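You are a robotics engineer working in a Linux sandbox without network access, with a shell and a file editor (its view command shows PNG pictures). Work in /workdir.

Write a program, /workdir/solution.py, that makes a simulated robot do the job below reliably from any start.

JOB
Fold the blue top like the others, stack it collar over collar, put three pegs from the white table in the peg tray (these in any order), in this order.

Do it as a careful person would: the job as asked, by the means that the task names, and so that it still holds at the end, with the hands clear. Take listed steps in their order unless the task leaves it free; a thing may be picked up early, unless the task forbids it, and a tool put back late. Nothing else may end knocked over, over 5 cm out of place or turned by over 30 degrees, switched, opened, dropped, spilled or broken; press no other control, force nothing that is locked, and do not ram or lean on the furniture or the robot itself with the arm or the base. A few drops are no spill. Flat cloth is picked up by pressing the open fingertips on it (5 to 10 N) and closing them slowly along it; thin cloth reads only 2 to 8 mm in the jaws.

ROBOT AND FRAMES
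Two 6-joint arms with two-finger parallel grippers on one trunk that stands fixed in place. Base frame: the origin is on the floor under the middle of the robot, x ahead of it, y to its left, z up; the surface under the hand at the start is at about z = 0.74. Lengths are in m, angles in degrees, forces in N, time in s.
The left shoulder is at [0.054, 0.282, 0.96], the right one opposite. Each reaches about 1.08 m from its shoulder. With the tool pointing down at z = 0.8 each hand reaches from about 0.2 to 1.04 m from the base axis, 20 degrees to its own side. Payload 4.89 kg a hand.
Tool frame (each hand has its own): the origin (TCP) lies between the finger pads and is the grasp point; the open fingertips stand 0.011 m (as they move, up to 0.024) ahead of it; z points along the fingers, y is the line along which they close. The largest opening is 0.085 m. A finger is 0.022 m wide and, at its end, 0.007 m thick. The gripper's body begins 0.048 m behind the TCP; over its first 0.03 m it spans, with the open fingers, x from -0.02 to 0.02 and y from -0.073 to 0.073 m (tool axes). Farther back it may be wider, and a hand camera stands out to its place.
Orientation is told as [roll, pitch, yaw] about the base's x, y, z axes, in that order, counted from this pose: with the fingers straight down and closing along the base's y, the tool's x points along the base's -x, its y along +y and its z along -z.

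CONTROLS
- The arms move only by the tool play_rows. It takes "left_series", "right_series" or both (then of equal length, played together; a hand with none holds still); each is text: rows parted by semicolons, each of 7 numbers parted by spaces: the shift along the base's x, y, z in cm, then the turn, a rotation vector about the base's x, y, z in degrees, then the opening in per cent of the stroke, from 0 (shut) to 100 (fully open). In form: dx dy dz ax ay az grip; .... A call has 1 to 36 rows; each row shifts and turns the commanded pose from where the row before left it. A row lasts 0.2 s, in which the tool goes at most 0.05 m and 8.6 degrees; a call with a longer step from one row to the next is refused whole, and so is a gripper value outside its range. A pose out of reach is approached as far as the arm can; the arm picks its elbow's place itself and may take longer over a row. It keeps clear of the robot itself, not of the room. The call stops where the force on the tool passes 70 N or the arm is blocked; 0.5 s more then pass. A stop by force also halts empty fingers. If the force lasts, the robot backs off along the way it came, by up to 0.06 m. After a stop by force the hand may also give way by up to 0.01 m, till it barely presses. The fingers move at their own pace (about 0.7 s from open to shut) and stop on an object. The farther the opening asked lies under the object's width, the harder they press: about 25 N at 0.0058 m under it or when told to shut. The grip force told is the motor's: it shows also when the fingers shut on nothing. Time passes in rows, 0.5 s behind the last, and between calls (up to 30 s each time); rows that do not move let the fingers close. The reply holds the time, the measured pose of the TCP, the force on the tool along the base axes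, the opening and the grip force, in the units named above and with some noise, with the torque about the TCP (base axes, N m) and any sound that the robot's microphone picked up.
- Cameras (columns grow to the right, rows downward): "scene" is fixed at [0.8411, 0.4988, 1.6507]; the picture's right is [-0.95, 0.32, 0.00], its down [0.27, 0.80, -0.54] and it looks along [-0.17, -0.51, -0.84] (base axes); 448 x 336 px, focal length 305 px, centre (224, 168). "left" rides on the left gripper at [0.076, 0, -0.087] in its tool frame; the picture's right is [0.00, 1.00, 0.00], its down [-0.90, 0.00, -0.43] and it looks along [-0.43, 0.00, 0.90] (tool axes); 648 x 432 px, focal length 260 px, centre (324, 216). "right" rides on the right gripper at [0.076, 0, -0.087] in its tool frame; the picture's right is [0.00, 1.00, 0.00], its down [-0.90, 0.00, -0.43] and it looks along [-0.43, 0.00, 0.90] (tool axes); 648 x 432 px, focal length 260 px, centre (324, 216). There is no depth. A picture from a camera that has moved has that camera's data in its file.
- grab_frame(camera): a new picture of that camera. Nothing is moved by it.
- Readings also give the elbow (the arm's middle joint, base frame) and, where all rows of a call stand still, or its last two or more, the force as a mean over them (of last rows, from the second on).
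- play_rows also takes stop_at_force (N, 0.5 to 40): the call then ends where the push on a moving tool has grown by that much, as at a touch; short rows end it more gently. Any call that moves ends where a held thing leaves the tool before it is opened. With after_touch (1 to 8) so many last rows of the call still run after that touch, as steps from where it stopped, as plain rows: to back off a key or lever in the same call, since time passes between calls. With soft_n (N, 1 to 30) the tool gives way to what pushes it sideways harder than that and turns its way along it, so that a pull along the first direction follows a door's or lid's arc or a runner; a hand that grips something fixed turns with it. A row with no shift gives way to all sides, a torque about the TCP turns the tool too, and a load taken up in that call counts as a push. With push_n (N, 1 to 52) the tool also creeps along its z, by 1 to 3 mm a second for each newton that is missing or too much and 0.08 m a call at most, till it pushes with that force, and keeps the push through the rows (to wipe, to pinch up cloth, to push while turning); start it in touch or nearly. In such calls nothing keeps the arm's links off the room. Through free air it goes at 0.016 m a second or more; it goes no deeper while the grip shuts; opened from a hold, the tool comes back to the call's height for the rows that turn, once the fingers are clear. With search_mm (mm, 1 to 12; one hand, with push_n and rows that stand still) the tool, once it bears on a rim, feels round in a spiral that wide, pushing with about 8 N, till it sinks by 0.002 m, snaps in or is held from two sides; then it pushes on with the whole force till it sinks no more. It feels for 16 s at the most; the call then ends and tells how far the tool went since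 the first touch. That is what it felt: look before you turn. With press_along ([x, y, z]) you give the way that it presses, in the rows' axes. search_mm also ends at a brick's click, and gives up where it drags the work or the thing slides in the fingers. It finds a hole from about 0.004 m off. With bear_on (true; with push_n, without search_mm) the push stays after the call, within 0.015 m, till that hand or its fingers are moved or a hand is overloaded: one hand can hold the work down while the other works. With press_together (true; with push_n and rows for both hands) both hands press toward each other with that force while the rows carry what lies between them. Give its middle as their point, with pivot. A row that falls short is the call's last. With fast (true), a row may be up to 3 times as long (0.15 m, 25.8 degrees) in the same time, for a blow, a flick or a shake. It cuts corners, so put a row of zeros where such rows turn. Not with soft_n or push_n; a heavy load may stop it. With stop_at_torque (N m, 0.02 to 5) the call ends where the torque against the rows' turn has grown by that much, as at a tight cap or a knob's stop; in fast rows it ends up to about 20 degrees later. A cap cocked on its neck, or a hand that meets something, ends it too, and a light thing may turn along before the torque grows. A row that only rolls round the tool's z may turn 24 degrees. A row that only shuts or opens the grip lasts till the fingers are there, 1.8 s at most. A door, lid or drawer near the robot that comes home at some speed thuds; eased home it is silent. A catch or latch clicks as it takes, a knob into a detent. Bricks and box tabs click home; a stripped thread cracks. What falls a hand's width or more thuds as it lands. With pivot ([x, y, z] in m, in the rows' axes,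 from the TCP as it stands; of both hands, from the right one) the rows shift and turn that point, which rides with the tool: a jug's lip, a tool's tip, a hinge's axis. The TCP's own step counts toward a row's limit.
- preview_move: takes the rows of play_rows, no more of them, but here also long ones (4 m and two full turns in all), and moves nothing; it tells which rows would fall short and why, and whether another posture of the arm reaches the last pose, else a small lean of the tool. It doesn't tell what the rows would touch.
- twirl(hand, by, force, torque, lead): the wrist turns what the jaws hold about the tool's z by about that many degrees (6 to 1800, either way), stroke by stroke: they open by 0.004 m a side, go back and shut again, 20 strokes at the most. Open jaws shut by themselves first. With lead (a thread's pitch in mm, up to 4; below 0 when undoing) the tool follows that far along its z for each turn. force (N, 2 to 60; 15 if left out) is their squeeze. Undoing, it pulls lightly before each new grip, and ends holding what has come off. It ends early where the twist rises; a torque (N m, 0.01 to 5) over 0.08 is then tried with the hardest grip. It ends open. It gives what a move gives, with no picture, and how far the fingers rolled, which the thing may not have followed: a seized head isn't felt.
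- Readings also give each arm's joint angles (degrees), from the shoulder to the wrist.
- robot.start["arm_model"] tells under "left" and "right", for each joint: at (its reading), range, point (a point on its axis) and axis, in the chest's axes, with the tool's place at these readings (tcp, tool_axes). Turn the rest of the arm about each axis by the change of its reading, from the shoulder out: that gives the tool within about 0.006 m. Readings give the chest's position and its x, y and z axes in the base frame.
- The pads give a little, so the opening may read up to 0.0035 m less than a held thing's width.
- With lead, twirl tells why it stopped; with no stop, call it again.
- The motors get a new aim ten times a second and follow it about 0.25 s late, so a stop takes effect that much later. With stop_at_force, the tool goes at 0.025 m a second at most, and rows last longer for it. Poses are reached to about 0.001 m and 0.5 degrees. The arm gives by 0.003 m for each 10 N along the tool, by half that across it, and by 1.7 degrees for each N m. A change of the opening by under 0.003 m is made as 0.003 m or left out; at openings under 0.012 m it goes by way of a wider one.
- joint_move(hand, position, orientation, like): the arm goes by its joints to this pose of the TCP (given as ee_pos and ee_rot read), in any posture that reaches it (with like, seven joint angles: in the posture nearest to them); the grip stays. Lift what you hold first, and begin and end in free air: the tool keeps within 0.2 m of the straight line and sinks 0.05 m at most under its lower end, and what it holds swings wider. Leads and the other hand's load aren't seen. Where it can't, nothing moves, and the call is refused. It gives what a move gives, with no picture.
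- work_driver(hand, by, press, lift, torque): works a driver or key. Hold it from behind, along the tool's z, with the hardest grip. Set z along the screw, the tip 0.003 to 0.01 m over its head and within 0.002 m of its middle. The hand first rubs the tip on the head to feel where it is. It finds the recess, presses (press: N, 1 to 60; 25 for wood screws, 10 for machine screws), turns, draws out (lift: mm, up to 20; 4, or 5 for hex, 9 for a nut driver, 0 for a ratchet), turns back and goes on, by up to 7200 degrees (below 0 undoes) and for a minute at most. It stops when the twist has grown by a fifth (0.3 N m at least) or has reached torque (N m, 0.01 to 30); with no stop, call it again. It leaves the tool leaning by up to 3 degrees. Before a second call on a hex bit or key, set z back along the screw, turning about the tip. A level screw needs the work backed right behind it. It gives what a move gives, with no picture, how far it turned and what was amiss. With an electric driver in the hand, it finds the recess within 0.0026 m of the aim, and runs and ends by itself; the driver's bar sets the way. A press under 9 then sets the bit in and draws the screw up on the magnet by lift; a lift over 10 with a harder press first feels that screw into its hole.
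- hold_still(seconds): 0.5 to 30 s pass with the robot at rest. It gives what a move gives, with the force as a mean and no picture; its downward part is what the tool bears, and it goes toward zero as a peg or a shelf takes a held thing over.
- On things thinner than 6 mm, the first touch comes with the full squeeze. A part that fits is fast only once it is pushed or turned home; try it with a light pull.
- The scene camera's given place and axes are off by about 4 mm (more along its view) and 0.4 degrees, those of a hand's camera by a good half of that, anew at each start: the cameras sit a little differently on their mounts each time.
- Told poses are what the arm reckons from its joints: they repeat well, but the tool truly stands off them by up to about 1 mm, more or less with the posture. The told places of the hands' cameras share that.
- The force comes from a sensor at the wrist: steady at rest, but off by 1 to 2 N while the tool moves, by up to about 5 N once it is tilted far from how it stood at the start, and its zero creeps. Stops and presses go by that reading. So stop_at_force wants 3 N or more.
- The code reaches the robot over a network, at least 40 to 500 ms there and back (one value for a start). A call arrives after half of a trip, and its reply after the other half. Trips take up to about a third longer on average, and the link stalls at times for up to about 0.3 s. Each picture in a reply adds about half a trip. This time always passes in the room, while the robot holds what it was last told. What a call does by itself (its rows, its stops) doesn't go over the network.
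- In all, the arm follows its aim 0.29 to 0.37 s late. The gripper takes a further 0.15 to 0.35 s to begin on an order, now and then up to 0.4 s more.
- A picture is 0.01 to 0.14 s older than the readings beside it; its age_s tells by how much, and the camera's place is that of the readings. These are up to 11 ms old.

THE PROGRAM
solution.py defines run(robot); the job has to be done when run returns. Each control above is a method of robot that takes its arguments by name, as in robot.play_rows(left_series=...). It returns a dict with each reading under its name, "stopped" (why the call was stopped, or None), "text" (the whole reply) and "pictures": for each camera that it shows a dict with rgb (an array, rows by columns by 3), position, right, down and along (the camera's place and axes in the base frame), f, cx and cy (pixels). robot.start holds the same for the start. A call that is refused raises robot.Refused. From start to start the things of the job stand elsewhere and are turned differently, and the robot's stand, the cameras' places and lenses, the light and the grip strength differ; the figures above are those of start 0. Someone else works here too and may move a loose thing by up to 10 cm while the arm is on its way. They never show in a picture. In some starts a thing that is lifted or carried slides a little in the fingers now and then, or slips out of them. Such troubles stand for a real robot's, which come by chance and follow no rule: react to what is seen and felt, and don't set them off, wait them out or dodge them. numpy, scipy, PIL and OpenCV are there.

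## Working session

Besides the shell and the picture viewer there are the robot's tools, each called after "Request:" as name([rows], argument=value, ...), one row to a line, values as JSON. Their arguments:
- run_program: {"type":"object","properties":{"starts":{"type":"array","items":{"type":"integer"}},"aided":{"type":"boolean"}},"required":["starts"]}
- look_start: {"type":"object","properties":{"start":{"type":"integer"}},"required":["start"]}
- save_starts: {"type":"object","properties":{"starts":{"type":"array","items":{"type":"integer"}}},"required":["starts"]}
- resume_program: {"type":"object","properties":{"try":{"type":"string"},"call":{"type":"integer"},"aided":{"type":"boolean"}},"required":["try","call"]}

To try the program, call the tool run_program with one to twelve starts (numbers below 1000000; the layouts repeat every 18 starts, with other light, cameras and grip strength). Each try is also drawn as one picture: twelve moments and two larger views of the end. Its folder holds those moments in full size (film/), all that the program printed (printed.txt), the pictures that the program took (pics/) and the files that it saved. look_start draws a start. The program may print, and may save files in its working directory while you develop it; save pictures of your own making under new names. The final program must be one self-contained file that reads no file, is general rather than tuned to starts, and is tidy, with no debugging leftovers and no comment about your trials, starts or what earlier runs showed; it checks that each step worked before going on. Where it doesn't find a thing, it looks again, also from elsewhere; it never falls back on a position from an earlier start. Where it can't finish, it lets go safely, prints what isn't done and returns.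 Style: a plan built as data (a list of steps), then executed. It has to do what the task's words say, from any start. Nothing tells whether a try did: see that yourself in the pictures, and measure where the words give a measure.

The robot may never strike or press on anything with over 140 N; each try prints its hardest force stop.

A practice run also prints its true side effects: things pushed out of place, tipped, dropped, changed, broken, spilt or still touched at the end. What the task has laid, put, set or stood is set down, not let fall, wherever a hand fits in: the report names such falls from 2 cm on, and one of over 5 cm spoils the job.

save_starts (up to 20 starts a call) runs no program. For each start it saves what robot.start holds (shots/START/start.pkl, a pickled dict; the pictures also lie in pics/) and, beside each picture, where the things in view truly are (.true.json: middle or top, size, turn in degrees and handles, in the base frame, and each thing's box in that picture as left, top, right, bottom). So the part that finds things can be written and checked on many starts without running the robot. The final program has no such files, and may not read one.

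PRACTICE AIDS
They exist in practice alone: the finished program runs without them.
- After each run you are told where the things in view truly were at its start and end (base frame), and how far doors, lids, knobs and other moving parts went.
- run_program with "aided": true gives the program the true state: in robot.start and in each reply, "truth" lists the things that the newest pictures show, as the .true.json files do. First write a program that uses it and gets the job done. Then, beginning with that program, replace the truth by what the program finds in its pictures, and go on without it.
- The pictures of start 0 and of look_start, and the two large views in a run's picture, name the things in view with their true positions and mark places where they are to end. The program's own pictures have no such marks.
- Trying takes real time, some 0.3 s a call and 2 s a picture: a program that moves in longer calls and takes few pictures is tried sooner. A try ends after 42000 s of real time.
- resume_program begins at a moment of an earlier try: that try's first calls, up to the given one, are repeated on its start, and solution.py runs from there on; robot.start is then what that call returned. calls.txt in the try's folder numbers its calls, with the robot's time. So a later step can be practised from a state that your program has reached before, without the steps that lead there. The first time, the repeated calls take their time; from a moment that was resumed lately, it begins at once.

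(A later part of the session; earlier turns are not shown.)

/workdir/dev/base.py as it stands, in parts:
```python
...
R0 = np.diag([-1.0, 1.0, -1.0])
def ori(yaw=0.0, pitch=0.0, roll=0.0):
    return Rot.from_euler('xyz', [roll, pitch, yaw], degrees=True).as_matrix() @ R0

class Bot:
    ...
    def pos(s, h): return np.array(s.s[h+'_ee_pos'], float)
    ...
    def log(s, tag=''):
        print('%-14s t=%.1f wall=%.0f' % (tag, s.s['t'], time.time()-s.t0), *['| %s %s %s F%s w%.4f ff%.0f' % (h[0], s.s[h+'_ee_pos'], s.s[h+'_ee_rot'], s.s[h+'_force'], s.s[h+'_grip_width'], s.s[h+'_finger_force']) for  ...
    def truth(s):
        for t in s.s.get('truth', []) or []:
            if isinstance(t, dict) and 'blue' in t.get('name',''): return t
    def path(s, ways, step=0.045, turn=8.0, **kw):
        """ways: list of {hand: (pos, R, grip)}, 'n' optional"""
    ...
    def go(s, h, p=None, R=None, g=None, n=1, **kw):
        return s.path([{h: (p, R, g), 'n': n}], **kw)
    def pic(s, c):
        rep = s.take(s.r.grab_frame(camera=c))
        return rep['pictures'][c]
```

View /workdir/pics/ortho0.png

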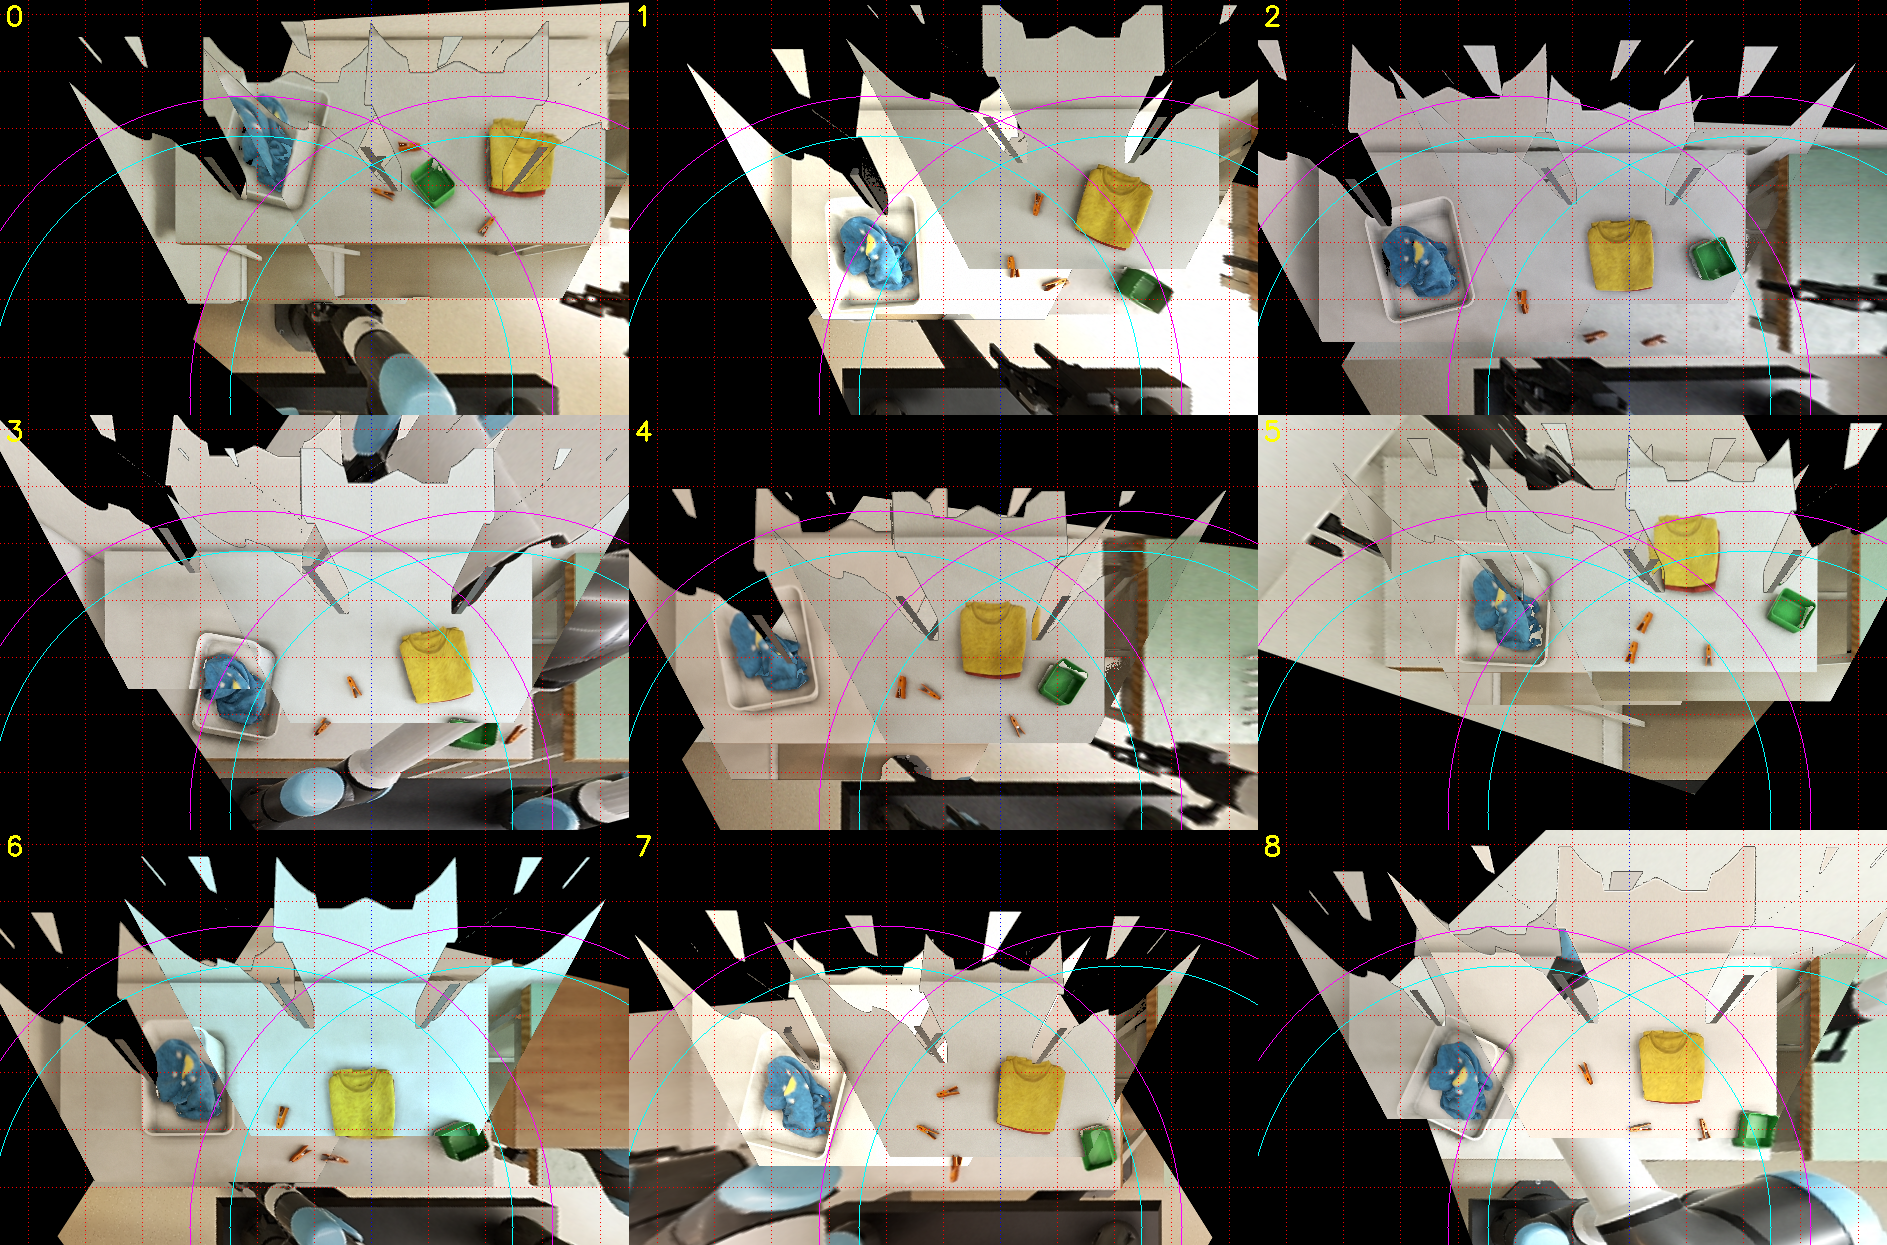

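View /workdir/pics/ortho1.png

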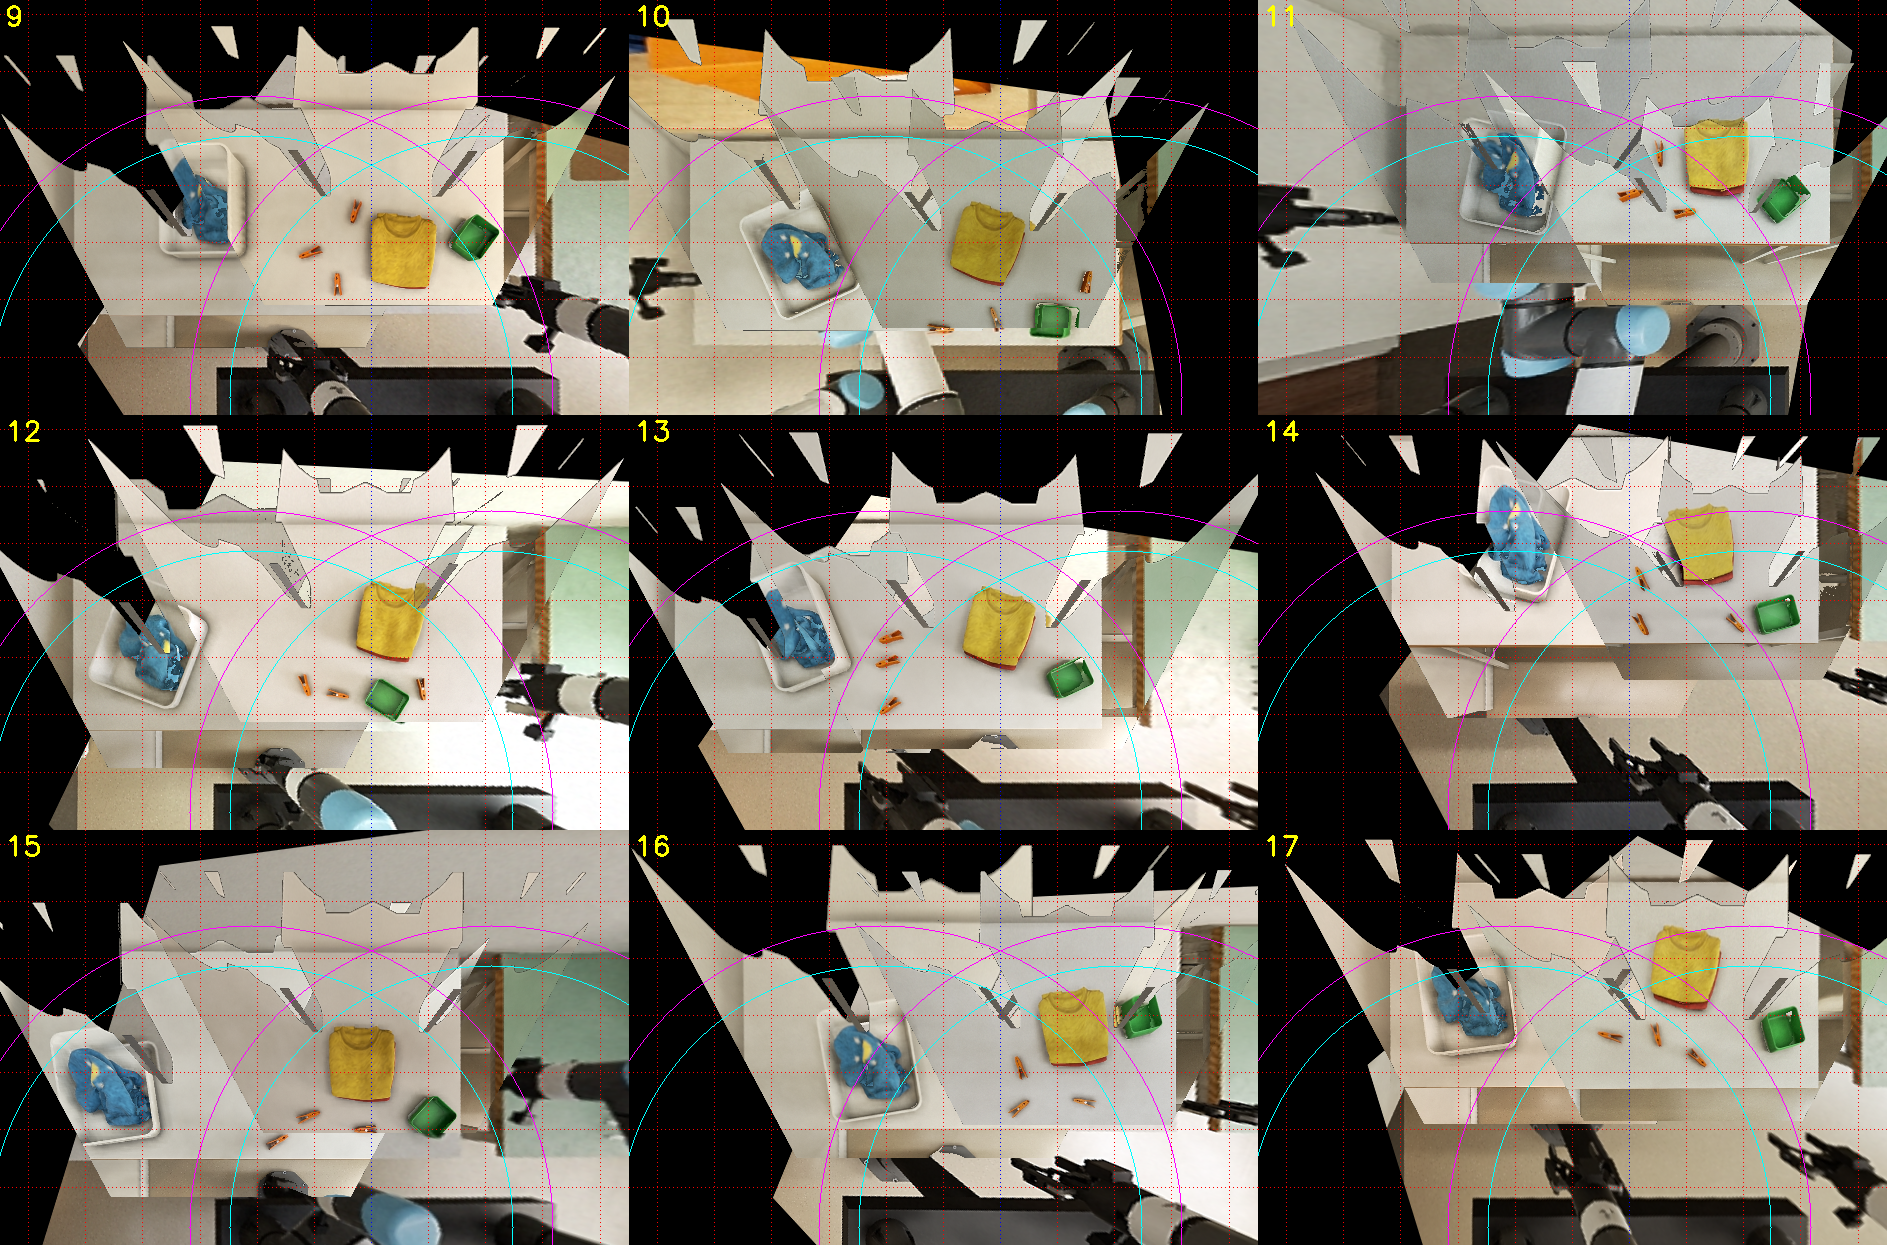

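```bash
cd /workdir && cat >> dev/base.py <<'EOF'

SIDE = {'left': 1.0, 'right': -1.0}
def other(h): return 'right' if h == 'left' else 'left'
def heading(h, p):
    d = np.array(p[:2]) - np.array([0.06, 0.42*SIDE[h]])
    return math.degrees(math.atan2(d[1], d[0]) + SIDE[h]*math.asin(min(1, 0.134/np.linalg.norm(d))))
def aim(head, tilt, spin=0.0):
    """tool leaning `tilt` deg from straight down towards `head`, spun about its own axis"""
    return Rot.from_euler('ZYZ', [head, -tilt, spin], degrees=True).as_matrix() @ R0
def ik(h, p, R):
    s = SIDE[h]; z = R[:, 2]
    W = np.array(p) - 0.242*z
    a = math.radians(heading(h, W))
    fw = np.array([math.cos(a), math.sin(a), 0]); lat = np.array([-math.sin(a), math.cos(a), 0])
    ax = np.cross(z, lat); n = np.linalg.norm(ax); ax /= n
    W1 = W - 0.1*ax
    r = (W1 - np.array([0.06, 0.42*s, 0])) @ fw; dz = W1[2] - 0.96
    D = math.hypot(r, dz)
    if D > 0.817: return dict(D=D)
    q4 = math.acos(np.clip((D*D - 0.425**2 - 0.392**2)/(2*0.425*0.392), -1, 1))
    q2 = math.atan2(r, dz) - math.atan2(0.392*math.sin(q4), 0.425 + 0.392*math.cos(q4))
    q5 = math.degrees(q2 + q4 + math.atan2(ax[2], ax[0]*fw[0] + ax[1]*fw[1]))
    q6 = 90 + s*math.degrees(math.asin(z @ lat))
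    q7 = s*math.degrees(math.atan2(np.cross(ax, -R[:, 0]) @ -z, ax @ -R[:, 0]))
    return dict(D=D, q=np.round([-s*math.degrees(a), math.degrees(q2), math.degrees(q4), q5, q6, q7], 1), W1=W1, W=W)
EOF
python3 -c "
exec(open('dev/base.py').read())
print(ik('left',[0.5618, 0.2634, 1.0389],ori()))
print(ik('right',[0.5849, -0.2706, 1.0536],ori()))
print(ik('left',[0.5278, 0.4206, 0.9804],ori()))
for h in SIDE:
  for p in ([0.6,0.1,1.5],[0.6,0.1,0.9],[0.75,0.0,1.5],[0.45,0.3,1.5],[0.45,0.3,0.9]):
    for t in (45,90):
      hd=heading(h,p); print(h,p,t,round(hd),ik(h,p,aim(hd,t)).get('q'))
"
cat > dev/e2.py <<'EOF'
def run(robot):
    b = Bot(robot)
    t = b.truth(); c = np.array(t['centre'])
    M = np.array([c[0]+0.03, c[1]-0.36, 0])
    def H(h, p, tilt): return aim(heading(h, p), tilt)
    def at(z, dx=0, dy=0): return M + [dx, dy, z]
    b.path([{'left': ([c[0], c[1], 0.88], None, 70), 'right': (at(1.0, -0.1, -0.25), H('right', M, 60))}]); b.log('near')
    b.path([{'left': ([c[0], c[1], 0.79],)}, {'left': (None, None, 0)}, {'left': ([c[0], c[1], 1.1],)}, {'left': (at(1.3), H('left', M, 60))}]); b.log('up')
    hold = 'left'
    for k in range(2):
        ct = other(hold)
        b.pic(ct); b.pic('scene'); t = b.truth(); print(t)
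        oc = np.array(t['own_corners']); i = int(np.argmin(oc[:, 2])); tip = oc[i]
        span = np.linalg.norm(tip - b.pos(hold)); print('corner', i, 'span', span)
        R = H(ct, tip, 75); g = tip + [0, 0, 0.02] + R[:, 2]*0.005
        b.go(ct, g - R[:, 2]*0.1, R, 100); b.log('pre'); b.pic(ct); t = b.truth(); print(t)
        tip = np.array(t['own_corners'][i]); g = tip + [0, 0, 0.02] + R[:, 2]*0.005
        b.path([{ct: (g,)}, {ct: (None, None, 0)}]); b.log('caught'); b.pic(ct)
        s = SIDE[ct]
        if k == 0:
            b.path([{hold: (at(1.25, 0, -s*0.11),), ct: (at(1.2, 0, s*0.11),)},
                    {hold: (at(1.3, 0, -s*0.08),), ct: (at(1.42, 0, s*0.05),)},
                    {hold: (None, None, 100)},
                    {hold: (at(1.0, -0.1, -s*0.28),), ct: (at(1.5), H(ct, M, 80))}]); b.log('swapped')
            hold = ct
        else:
            d = span/2 - 0.02
            b.path([{hold: (at(1.2, 0, -s*d), H(hold, at(0, 0, -s*d), 45)), ct: (at(1.2, 0, s*d), H(ct, at(0, 0, s*d), 45))}]); b.log('spread')
    b.pic('scene'); print(b.truth()); b.pic('left'); b.pic('right')
    b.log('end')
EOF
cat dev/base.py dev/e2.py > solution.py
```

```text
{'D': 0.519314196068574, 'q': array([  2.6,   4.1, 101.2, 105.2,  90. ,   2.6]), 'W1': array([0.46190007, 0.26787256, 1.2809    ]), 'W': array([0.5618, 0.2634, 1.2809])}
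{'D': 0.5447049952312857, 'q': array([  1.7,   6.3,  96.5, 102.8,  90. ,   1.7]), 'W1': array([ 0.48494269, -0.27352174,  1.2956    ]), 'W': array([ 0.5849, -0.2706,  1.2956])}
{'D': 0.4359993293057968, 'q': array([-16.7,  -1.1, 115.6, 114.5,  90. , -16.7]), 'W1': array([0.43202721, 0.39183244, 1.2224    ]), 'W': array([0.5278, 0.4206, 1.2224])}
left [0.6, 0.1, 1.5] 45 -18 [ 18.3   6.1  50.1 101.2  90.    0. ]
left [0.6, 0.1, 1.5] 90 -18 [ 18.3  -2.8  90.5 177.7  90.   -0. ]
left [0.6, 0.1, 0.9] 45 -18 [ 18.3  25.4 125.8 196.2  90.    0. ]
left [0.6, 0.1, 0.9] 90 -18 [ 18.3  57.  120.9 267.8  90.   -0. ]
left [0.75, 0.0, 1.5] 45 -22 None
left [0.75, 0.0, 1.5] 90 -22 [ 21.8  22.9  59.9 172.9  90.   -0. ]
left [0.45, 0.3, 1.5] 45 2 [ -2.1 -22.2  73.2  95.9  90.    0. ]
left [0.45, 0.3, 1.5] 90 2 [ -2.1 -34.1 111.1 167.   90.    0. ]
left [0.45, 0.3, 0.9] 45 2 [ -2.1   7.1 159.5 211.6  90.    0. ]
left [0.45, 0.3, 0.9] 90 2 [ -2.1  71.7 149.8 311.6  90.    0. ]
right [0.6, 0.1, 1.5] 45 34 [33.6 30.5 15.2 90.6 90.  -0. ]
right [0.6, 0.1, 1.5] 90 34 [ 33.6  14.2  71.6 175.9  90.   -0. ]
right [0.6, 0.1, 0.9] 45 34 [ 33.6  35.8 105.1 185.9  90.   -0. ]
right [0.6, 0.1, 0.9] 90 34 [ 33.6  60.2 100.9 251.1  90.   -0. ]
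right [0.75, 0.0, 1.5] 45 22 None
right [0.75, 0.0, 1.5] 90 22 [ 21.8  22.9  59.9 172.9  90.   -0. ]
right [0.45, 0.3, 1.5] 45 52 None
right [0.45, 0.3, 1.5] 90 52 [ 52.1  24.7  57.4 172.1  90.    0. ]
right [0.45, 0.3, 0.9] 45 52 [ 52.1  42.3  92.1 179.4  90.    0. ]
right [0.45, 0.3, 0.9] 90 52 [ 52.1  64.   88.  242.   90.    0. ]
```

Request:
run_program(starts=[1,16,5], aided=true)

```text
start 1: the program ran to its end; ended at 31 s after 19 calls; force stops 0; side effects: pj top is still touched; picture: runs/004_start1/film.png
truly, at the start (base frame, m): blue pyjama top middle [0.548, 0.42, 0.771], its own corners (two of the hem, then the upper outer ends) [[0.503, 0.312, 0.746], [0.591, 0.413, 0.746], [0.559, 0.414, 0.75], [0.461, 0.372, 0.745]], the middle of its top edge [0.557, 0.488, 0.748], 21% lying open; peg middle [0.732, -0.132, 0.748], turned 78.0 degrees; peg middle [0.518, -0.043, 0.748], turned -86.0 degrees; peg middle [0.459, -0.184, 0.748], turned -156.0 degrees; folded pyjama top middle [0.72, -0.38, 0.771], turned -111.0 degrees; folded pyjama top middle [0.715, -0.385, 0.75], turned -113.0 degrees; wash basket middle [0.548, 0.42, 0.767], turned 4.0 degrees; peg tray middle [0.45, -0.461, 0.76], turned 56.0 degrees
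truly, at the end (base frame, m): blue pyjama top middle [0.574, -0.142, 0.932], its own corners (two of the hem, then the upper outer ends) [[0.551, -0.153, 0.977], [0.583, -0.167, 1.167], [0.593, -0.194, 0.827], [0.5, -0.139, 0.741]], the middle of its top edge [0.566, -0.12, 0.744], 13% lying open; peg middle [0.732, -0.132, 0.748], turned 78.0 degrees; peg middle [0.518, -0.043, 0.748], turned -86.0 degrees; peg middle [0.459, -0.184, 0.748], turned -156.0 degrees
.707, 0.059, 1.114], [0.652, 0.138, 1.152], [0.525, 0.08, 1.157], [0.605, -0.037, 1.099]], 'top_z': 1.32, 'own_corners': [[0.603, 0.031, 1.087], [0.646, 0.017, 1.044], [0.67, 0.034, 1.136], [0.55, 0.039, 1.085]], 'lies_open': 0.12, 'neck': [0.627, 0.067, 1.199]}
caught         t=17.4 wall=456 | l [0.5774, 0.0602, 1.3002] [-0.3, -59.9, -22.0] F[-0.1, -3.7, -0.7] w0.0079 ff22 | r [0.6503, 0.0187, 1.0633] [0.3, -75.1, 25.1] F[1.4, -0.3, -1.1] w0.0024 ff26 None
swapped        t=23.2 wall=675 | l [0.4813, 0.3339, 1.0101] [-0.4, -60.4, -22.2] F[0.6, -4.3, -0.5] w0.0851 ff0 | r [0.5778, 0.0601, 1.5001] [-0.7, -80.0, 32.8] F[1.4, -1.5, -1.9] w0.0024 ff27 None
{'name': 'blue pyjama top', 'centre': [0.585, 0.081, 1.238], 'corners': [[0.675, 0.022, 1.166], [0.641, 0.166, 1.03], [0.498, 0.091, 1.011], [0.52, -0.013, 1.25]], 'top_z': 1.522, 'own_corners': [[0.566, 0.071, 1.274], [0.596, 0.075, 1.477], [0.669, 0.032, 1.153], [0.513, 0.091, 1.003]], 'lies_open': 0.12, 'neck': [0.587, 0.076, 1.046]}
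corner 3 span 0.5022571652052363
pre            t=24.3 wall=700 | l [0.4812, 0.3336, 1.0099] [-0.5, -60.2, -22.1] F[0.4, -4.2, -0.3] w0.0851 ff0 | r [0.5777, 0.06, 1.5004] [-0.7, -80.0, 32.8] F[1.5, -1.4, -1.8] w0.0024 ff27 None
{'name': 'blue pyjama top', 'centre': [0.583, 0.082, 1.238], 'corners': [[0.663, 0.021, 1.164], [0.634, 0.17, 1.031], [0.497, 0.085, 1.012], [0.519, -0.016, 1.251]], 'top_z': 1.522, 'own_corners': [[0.565, 0.069, 1.274], [0.596, 0.075, 1.477], [0.66, 0.033, 1.152], [0.512, 0.087, 1.004]], 'lies_open': 0.13, 'neck': [0.582, 0.08, 1.046]}
caught         t=28.2 wall=823 | l [0.5166, 0.0846, 1.0223] [-0.5, -60.2, -21.9] F[0.0, -3.7, -0.1] w0.0000 ff20 | r [0.5777, 0.06, 1.5004] [-0.7, -80.0, 32.8] F[1.3, -0.5, -1.5] w0.0024 ff27 None
spread         t=30.8 wall=923 | l [0.5772, 0.2915, 1.2] [-0.3, -44.9, 0.5] F[-0.5, -1.9, -0.5] w0.0000 ff20 | r [0.5773, -0.1713, 1.1998] [0.0, -45.1, 12.3] F[0.9, -0.9, -0.8] w0.0024 ff27 None
{'name': 'blue pyjama top', 'centre': [0.576, -0.148, 0.932], 'corners': [[0.654, -0.19, 0.823], [0.601, -0.031, 0.741], [0.481, -0.141, 0.75], [0.547, -0.248, 0.955]], 'top_z': 1.228, 'own_corners': [[0.552, -0.156, 0.976], [0.583, -0.167, 1.167], [0.594, -0.226, 0.832], [0.5, -0.139, 0.741]], 'lies_open': 0.13, 'neck': [0.57, -0.123, 0.743]}
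end            t=30.8 wall=939 | l [0.5772, 0.2915, 1.2] [-0.3, -44.9, 0.5] F[-0.5, -1.9, -0.5] w0.0000 ff20 | r [0.5773, -0.1713, 1.1998] [0.0, -45.1, 12.3] F[0.9, -0.9, -0.8] w0.0024 ff27 None

start 16: the program ran to its end; ended at 38 s after 19 calls; force stops 0; side effects: pj top is still touched; picture: runs/004_start16/film.png
truly, at the start (base frame, m): blue pyjama top middle [0.612, 0.435, 0.771], its own corners (two of the hem, then the upper outer ends) [[0.577, 0.324, 0.746], [0.655, 0.432, 0.746], [0.623, 0.43, 0.75], [0.53, 0.379, 0.745]], the middle of its top edge [0.615, 0.503, 0.748], 21% lying open; peg middle [0.618, -0.074, 0.748], turned -71.0 degrees; pot top [0.782, -0.466, 0.744], turned 14.0 degrees; peg middle [0.482, -0.07, 0.748], turned -141.0 degrees; peg middle [0.501, -0.29, 0.748], turned -12.0 degrees; folded pyjama top middle [0.744, -0.254, 0.771], turned -83.0 degrees; folded pyjama top middle [0.747, -0.258, 0.75], turned -85.0 degrees; peg tray middle [0.782, -0.466, 0.76], turned 14.0 degrees; wash basket middle [0.612, 0.435, 0.767], turned 9.0 degrees
truly, at the end (base frame, m): blue pyjama top middle [0.66, 0.077, 1.067], its own corners (two of the hem, then the upper outer ends) [[0.612, -0.001, 0.994], [0.649, -0.156, 1.173], [0.675, -0.042, 0.843], [0.662, 0.306, 1.174]], the middle of its top edge [0.659, 0.22, 0.948], 20% lying open; peg middle [0.482, -0.07, 0.748], turned -141.0 degrees
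8, 1.204], 'corners': [[0.772, 0.07, 1.108], [0.702, 0.148, 1.154], [0.593, 0.104, 1.156], [0.678, -0.015, 1.104]], 'top_z': 1.321, 'own_corners': [[0.685, 0.058, 1.09], [0.74, 0.026, 1.048], [0.737, 0.047, 1.184], [0.63, 0.064, 1.09]], 'lies_open': 0.13, 'neck': [0.687, 0.078, 1.204]}
caught         t=19.8 wall=542 | l [0.6424, 0.0749, 1.2998] [-0.1, -59.8, -18.9] F[1.6, -1.2, -0.7] w0.0081 ff34 | r [0.7445, 0.0288, 1.0668] [-0.4, -75.1, 25.5] F[0.6, 1.8, 2.9] w0.0028 ff7 None
swapped        t=25.6 wall=730 | l [0.5416, 0.3541, 1.0001] [-0.2, -60.1, -18.6] F[1.8, -1.6, 0.4] w0.0851 ff0 | r [0.6423, 0.0758, 1.5001] [-0.1, -80.0, 30.5] F[0.6, 2.2, 2.8] w0.0028 ff7 None
{'name': 'blue pyjama top', 'centre': [0.636, 0.089, 1.232], 'corners': [[0.745, 0.091, 1.138], [0.628, 0.159, 1.274], [0.54, 0.065, 1.226], [0.599, 0.014, 1.107]], 'top_z': 1.52, 'own_corners': [[0.628, 0.159, 1.274], [0.661, 0.085, 1.481], [0.689, 0.134, 1.141], [0.601, 0.036, 1.001]], 'lies_open': 0.11, 'neck': [0.621, 0.045, 1.046]}
corner 3 span 0.5023848524786552
pre            t=28.0 wall=825 | l [0.5167, 0.0725, 1.0453] [0.7, -74.9, -24.3] F[1.6, -1.5, 0.2] w0.0851 ff0 | r [0.6424, 0.075, 1.5003] [0.1, -80.0, 30.3] F[0.8, 2.0, 2.7] w0.0028 ff7 None
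{'name': 'blue pyjama top', 'centre': [0.637, 0.095, 1.232], 'corners': [[0.746, 0.11, 1.138], [0.661, 0.169, 1.015], [0.531, 0.068, 1.222], [0.583, 0.021, 1.098]], 'top_z': 1.52, 'own_corners': [[0.638, 0.151, 1.273], [0.661, 0.085, 1.481], [0.689, 0.149, 1.144], [0.585, 0.042, 1.0]], 'lies_open': 0.1, 'neck': [0.628, 0.062, 1.044]}
caught         t=34.6 wall=1074 | l [0.59, 0.0408, 1.0189] [0.8, -74.9, -24.7] F[1.6, -0.9, 0.5] w0.0036 ff10 | r [0.642, 0.0756, 1.5001] [0.0, -80.0, 30.4] F[0.6, 2.0, 2.8] w0.0028 ff7 None
spread         t=37.4 wall=1170 | l [0.6416, 0.3059, 1.1998] [-0.1, -44.9, 1.9] F[1.7, -1.3, -0.2] w0.0036 ff9 | r [0.6428, -0.1562, 1.2004] [-0.1, -44.9, 12.2] F[1.7, 1.4, 0.5] w0.0028 ff7 None
{'name': 'blue pyjama top', 'centre': [0.66, 0.077, 1.068], 'corners': [[0.68, 0.307, 1.182], [0.648, 0.307, 1.191], [0.628, -0.159, 1.225], [0.683, -0.152, 1.183]], 'top_z': 1.231, 'own_corners': [[0.614, -0.002, 0.993], [0.649, -0.156, 1.173], [0.681, -0.042, 0.843], [0.662, 0.306, 1.174]], 'lies_open': 0.2, 'neck': [0.658, 0.221, 0.948]}
end            t=37.4 wall=1183 | l [0.6416, 0.3059, 1.1998] [-0.1, -44.9, 1.9] F[1.7, -1.3, -0.2] w0.0036 ff9 | r [0.6428, -0.1562, 1.2004] [-0.1, -44.9, 12.2] F[1.7, 1.4, 0.5] w0.0028 ff7 None

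start 5: the program ran to its end; ended at 37 s after 19 calls; force stops 0; side effects: pj top is still touched; picture: runs/004_start5/film.png
truly, at the start (base frame, m): blue pyjama top middle [0.743, 0.411, 0.771], its own corners (two of the hem, then the upper outer ends) [[0.686, 0.309, 0.746], [0.785, 0.398, 0.746], [0.753, 0.403, 0.75], [0.652, 0.373, 0.745]], the middle of its top edge [0.761, 0.477, 0.748], 22% lying open; peg middle [0.617, -0.015, 0.748], turned -107.0 degrees; pot top [0.752, -0.551, 0.744], turned -118.0 degrees; peg middle [0.607, -0.279, 0.748], turned -89.0 degrees; peg middle [0.721, -0.06, 0.748], turned -121.0 degrees; wash basket middle [0.743, 0.41, 0.767], turned -3.0 degrees; peg tray middle [0.752, -0.551, 0.76], turned -118.0 degrees; folded pyjama top middle [0.948, -0.205, 0.771], turned -88.0 degrees
truly, at the end (base frame, m): blue pyjama top middle [0.786, 0.04, 1.084], its own corners (two of the hem, then the upper outer ends) [[0.741, -0.079, 1.04], [0.762, -0.138, 1.177], [0.776, -0.069, 0.856], [0.769, 0.243, 1.179]], the middle of its top edge [0.796, 0.19, 0.966], 20% lying open; peg middle [0.617, -0.015, 0.748], turned -107.0 degrees; pot top [0.752, -0.551, 0.744], turned -118.0 degrees; peg middle [0.607, -0.279, 0.748], turned -89.0 degrees; peg middle [0.721, -0.06, 0.748], turned -121.0 degrees
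 [[0.896, 0.043, 1.104], [0.878, 0.117, 1.139], [0.733, 0.093, 1.161], [0.792, -0.04, 1.079]], 'top_z': 1.318, 'own_corners': [[0.772, 0.012, 1.091], [0.843, -0.004, 1.027], [0.859, 0.025, 1.11], [0.75, 0.029, 1.083]], 'lies_open': 0.12, 'neck': [0.818, 0.064, 1.206]}
caught         t=18.4 wall=511 | l [0.7727, 0.0507, 1.2997] [-0.2, -60.1, -17.4] F[2.7, -0.4, -1.0] w0.0068 ff26 | r [0.8478, -0.002, 1.0459] [0.6, -74.9, 19.3] F[-4.4, -1.0, 1.9] w0.0323 ff27 None
swapped        t=24.7 wall=736 | l [0.6736, 0.3309, 1.0007] [-0.3, -60.1, -17.3] F[3.0, -0.5, 0.3] w0.0851 ff0 | r [0.7731, 0.0514, 1.4996] [0.4, -80.2, 24.2] F[-4.8, -0.7, 1.2] w0.0328 ff27 None
{'name': 'blue pyjama top', 'centre': [0.77, 0.092, 1.287], 'corners': [[0.847, 0.083, 1.159], [0.801, 0.192, 1.086], [0.683, 0.096, 1.331], [0.736, 0.014, 1.52]], 'top_z': 1.532, 'own_corners': [[0.718, 0.037, 1.341], [0.774, 0.06, 1.475], [0.808, 0.076, 1.164], [0.712, 0.078, 1.079]], 'lies_open': 0.11, 'neck': [0.842, 0.083, 1.105]}
corner 3 span 0.42584636901117295
pre            t=27.1 wall=862 | l [0.6246, 0.1054, 1.1233] [0.1, -75.0, -17.3] F[2.9, -0.4, -0.7] w0.0851 ff0 | r [0.7729, 0.0511, 1.4999] [0.5, -80.2, 24.2] F[-5.1, -0.5, 1.7] w0.0328 ff27 None
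{'name': 'blue pyjama top', 'centre': [0.77, 0.087, 1.287], 'corners': [[0.848, 0.076, 1.16], [0.799, 0.182, 1.084], [0.684, 0.095, 1.331], [0.736, 0.014, 1.52]], 'top_z': 1.532, 'own_corners': [[0.717, 0.035, 1.342], [0.774, 0.06, 1.475], [0.809, 0.068, 1.164], [0.709, 0.068, 1.08]], 'lies_open': 0.11, 'neck': [0.842, 0.075, 1.105]}
caught         t=34.1 wall=1154 | l [0.7133, 0.0664, 1.0985] [-0.1, -75.0, -17.1] F[3.0, -0.7, -0.2] w0.0040 ff13 | r [0.7729, 0.0512, 1.4999] [0.4, -80.2, 24.2] F[-4.9, -0.1, 1.2] w0.0323 ff27 None
spread         t=36.8 wall=1263 | l [0.7728, 0.2441, 1.2] [-0.2, -45.3, -3.6] F[2.0, -1.2, -0.5] w0.0040 ff13 | r [0.7732, -0.142, 1.2001] [-0.3, -45.2, 11.4] F[-3.1, -0.1, 0.8] w0.0319 ff26 None
{'name': 'blue pyjama top', 'centre': [0.786, 0.04, 1.085], 'corners': [[0.807, 0.248, 1.166], [0.76, 0.246, 1.183], [0.748, -0.165, 1.245], [0.803, -0.136, 1.198]], 'top_z': 1.252, 'own_corners': [[0.738, -0.078, 1.041], [0.762, -0.138, 1.178], [0.786, -0.069, 0.857], [0.769, 0.244, 1.179]], 'lies_open': 0.2, 'neck': [0.787, 0.19, 0.967]}
end            t=36.8 wall=1289 | l [0.7728, 0.2441, 1.2] [-0.2, -45.3, -3.6] F[2.0, -1.2, -0.5] w0.0040 ff13 | r [0.7732, -0.142, 1.2001] [-0.3, -45.2, 11.4] F[-3.1, -0.1, 0.8] w0.0319 ff26 None
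```

View /workdir/runs/004_start16/film.png

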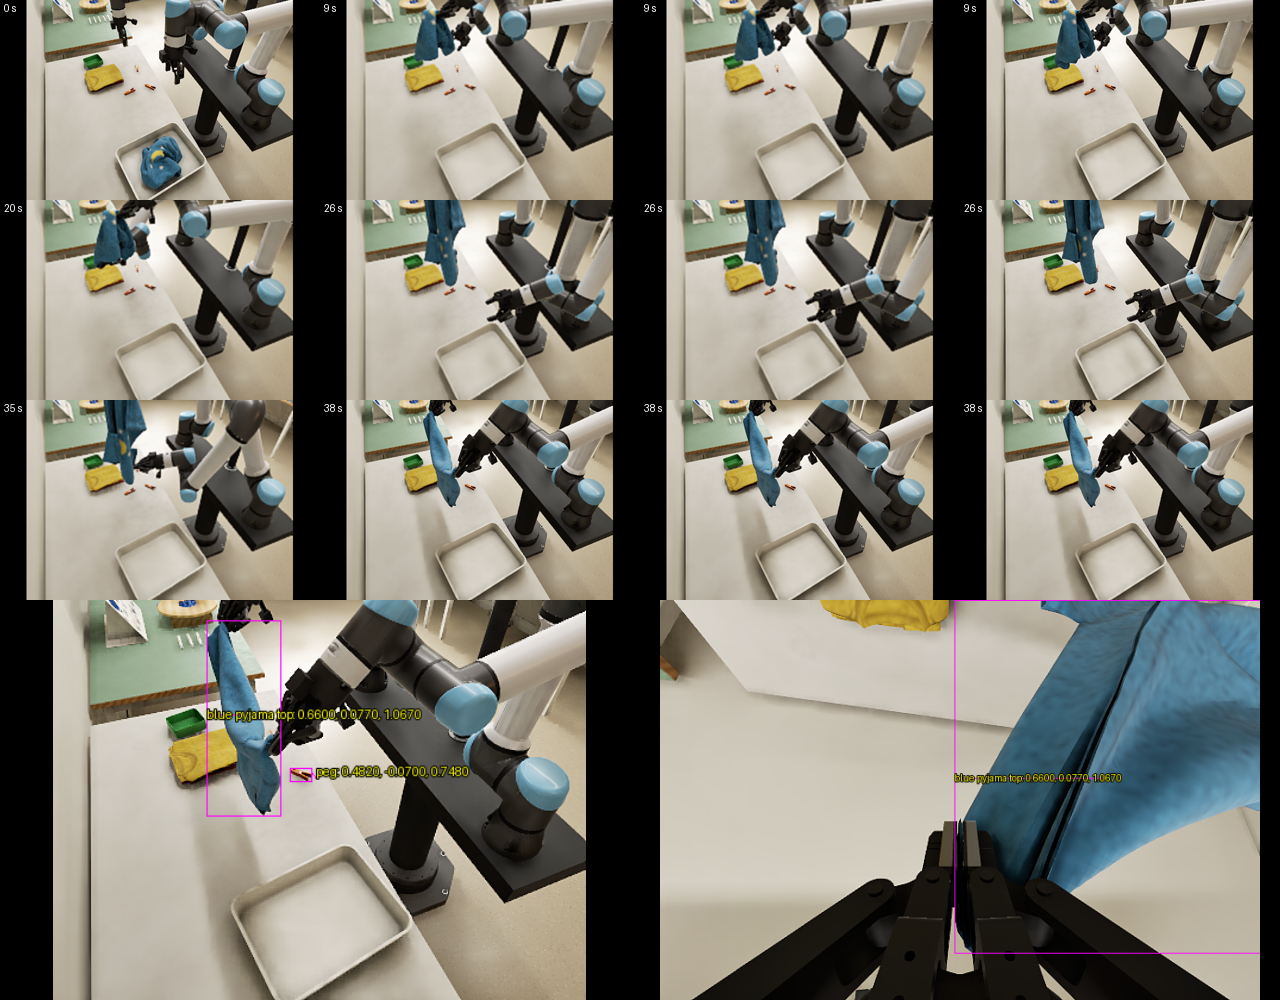

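```bash
cd /workdir && cat > dev/sheet.py <<'EOF'
import sys, glob, os
from PIL import Image, ImageDraw
def sheet(files, out, cols=4, w=486):
    h = w*2//3
    rows = (len(files)+cols-1)//cols
    W = Image.new('RGB', (cols*w, rows*h))
    for i, f in enumerate(files):
        im = Image.open(f).convert('RGB'); s = min(w/im.width, h/im.height)
        im = im.resize((int(im.width*s), int(im.height*s)), Image.LANCZOS)
        ImageDraw.Draw(im).text((3, 3), '/'.join(f.split('/')[-3::2]), fill=(255, 0, 0))
        W.paste(im, ((i % cols)*w, (i//cols)*h))
    W.save(out)
if __name__ == '__main__':
    sheet(sys.argv[4:], sys.argv[1], int(sys.argv[2]), int(sys.argv[3]))
EOF
python3 dev/sheet.py pics/s.png 4 480 $(ls runs/004_start16/pics/*.png | tail -n +4); for s in 1 16 5; do grep -v "^{" runs/004_start$s/printed.txt | cut -c1-120; cat runs/004_start$s/calls.txt | grep play | tr '\n' ';'; echo; done
```

```text
near           t=3.1 wall=8 | l [0.5477, 0.4202, 0.8797] [0.0, 0.0, -0.2] F[0.4, 0.0, 0.2] w0.0592 ff0 | r [0.4783, -0.1
up             t=9.7 wall=214 | l [0.5773, 0.0597, 1.3004] [-0.3, -60.0, -22.0] F[0.3, -3.7, -0.6] w0.0079 ff21 | r [0.4
corner 1 span 0.2679797380400242
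pre            t=11.6 wall=270 | l [0.5773, 0.0601, 1.3002] [-0.2, -59.9, -22.0] F[0.5, -3.8, -0.6] w0.0079 ff21 | r [0.
caught         t=17.4 wall=456 | l [0.5774, 0.0602, 1.3002] [-0.3, -59.9, -22.0] F[-0.1, -3.7, -0.7] w0.0079 ff22 | r [0
swapped        t=23.2 wall=675 | l [0.4813, 0.3339, 1.0101] [-0.4, -60.4, -22.2] F[0.6, -4.3, -0.5] w0.0851 ff0 | r [0.5
corner 3 span 0.5022571652052363
pre            t=24.3 wall=700 | l [0.4812, 0.3336, 1.0099] [-0.5, -60.2, -22.1] F[0.4, -4.2, -0.3] w0.0851 ff0 | r [0.5
caught         t=28.2 wall=823 | l [0.5166, 0.0846, 1.0223] [-0.5, -60.2, -21.9] F[0.0, -3.7, -0.1] w0.0000 ff20 | r [0.
spread         t=30.8 wall=923 | l [0.5772, 0.2915, 1.2] [-0.3, -44.9, 0.5] F[-0.5, -1.9, -0.5] w0.0000 ff20 | r [0.5773
end            t=30.8 wall=939 | l [0.5772, 0.2915, 1.2] [-0.3, -44.9, 0.5] F[-0.5, -1.9, -0.5] w0.0000 ff20 | r [0.5773
1 3.1 s play_rows;2 9.7 s play_rows;5 11.6 s play_rows;7 17.4 s play_rows;9 23.2 s play_rows;12 24.3 s play_rows;14 28.2 s play_rows;16 30.8 s play_rows;
near           t=2.7 wall=7 | l [0.6118, 0.4356, 0.8797] [-0.2, 0.0, -0.1] F[0.5, -0.5, -0.6] w0.0596 ff0 | r [0.5426, -
up             t=9.2 wall=213 | l [0.6423, 0.0746, 1.3002] [0.0, -59.9, -18.6] F[1.5, -0.8, -0.4] w0.0081 ff35 | r [0.54
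corner 1 span 0.271491970415333
pre            t=12.2 wall=291 | l [0.6423, 0.0749, 1.2998] [-0.1, -59.8, -18.9] F[1.9, -1.1, -1.0] w0.0081 ff35 | r [0.
caught         t=19.8 wall=542 | l [0.6424, 0.0749, 1.2998] [-0.1, -59.8, -18.9] F[1.6, -1.2, -0.7] w0.0081 ff34 | r [0.
swapped        t=25.6 wall=730 | l [0.5416, 0.3541, 1.0001] [-0.2, -60.1, -18.6] F[1.8, -1.6, 0.4] w0.0851 ff0 | r [0.64
corner 3 span 0.5023848524786552
pre            t=28.0 wall=825 | l [0.5167, 0.0725, 1.0453] [0.7, -74.9, -24.3] F[1.6, -1.5, 0.2] w0.0851 ff0 | r [0.642
caught         t=34.6 wall=1074 | l [0.59, 0.0408, 1.0189] [0.8, -74.9, -24.7] F[1.6, -0.9, 0.5] w0.0036 ff10 | r [0.642
spread         t=37.4 wall=1170 | l [0.6416, 0.3059, 1.1998] [-0.1, -44.9, 1.9] F[1.7, -1.3, -0.2] w0.0036 ff9 | r [0.64
end            t=37.4 wall=1183 | l [0.6416, 0.3059, 1.1998] [-0.1, -44.9, 1.9] F[1.7, -1.3, -0.2] w0.0036 ff9 | r [0.64
1 2.7 s play_rows;2 9.2 s play_rows;5 12.2 s play_rows;7 19.8 s play_rows;9 25.6 s play_rows;12 28.0 s play_rows;14 34.6 s play_rows;16 37.4 s play_rows;
near           t=2.6 wall=6 | l [0.7434, 0.4113, 0.8798] [0.1, 0.2, -0.1] F[0.0, -0.3, 0.3] w0.0596 ff0 | r [0.6732, -0.
up             t=9.5 wall=238 | l [0.7729, 0.0501, 1.3008] [-0.3, -60.0, -17.3] F[2.9, -0.3, -0.8] w0.0068 ff25 | r [0.6
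corner 1 span 0.2852873288458498
pre            t=12.7 wall=317 | l [0.7727, 0.0511, 1.2998] [-0.3, -60.1, -17.4] F[2.3, -0.4, -0.9] w0.0068 ff26 | r [0.
caught         t=18.4 wall=511 | l [0.7727, 0.0507, 1.2997] [-0.2, -60.1, -17.4] F[2.7, -0.4, -1.0] w0.0068 ff26 | r [0.
swapped        t=24.7 wall=736 | l [0.6736, 0.3309, 1.0007] [-0.3, -60.1, -17.3] F[3.0, -0.5, 0.3] w0.0851 ff0 | r [0.77
corner 3 span 0.42584636901117295
pre            t=27.1 wall=862 | l [0.6246, 0.1054, 1.1233] [0.1, -75.0, -17.3] F[2.9, -0.4, -0.7] w0.0851 ff0 | r [0.77
caught         t=34.1 wall=1154 | l [0.7133, 0.0664, 1.0985] [-0.1, -75.0, -17.1] F[3.0, -0.7, -0.2] w0.0040 ff13 | r [0
spread         t=36.8 wall=1263 | l [0.7728, 0.2441, 1.2] [-0.2, -45.3, -3.6] F[2.0, -1.2, -0.5] w0.0040 ff13 | r [0.773
end            t=36.8 wall=1289 | l [0.7728, 0.2441, 1.2] [-0.2, -45.3, -3.6] F[2.0, -1.2, -0.5] w0.0040 ff13 | r [0.773
1 2.6 s play_rows;2 9.5 s play_rows;5 12.7 s play_rows;7 18.4 s play_rows;9 24.7 s play_rows;12 27.1 s play_rows;14 34.1 s play_rows;16 36.8 s play_rows;
```

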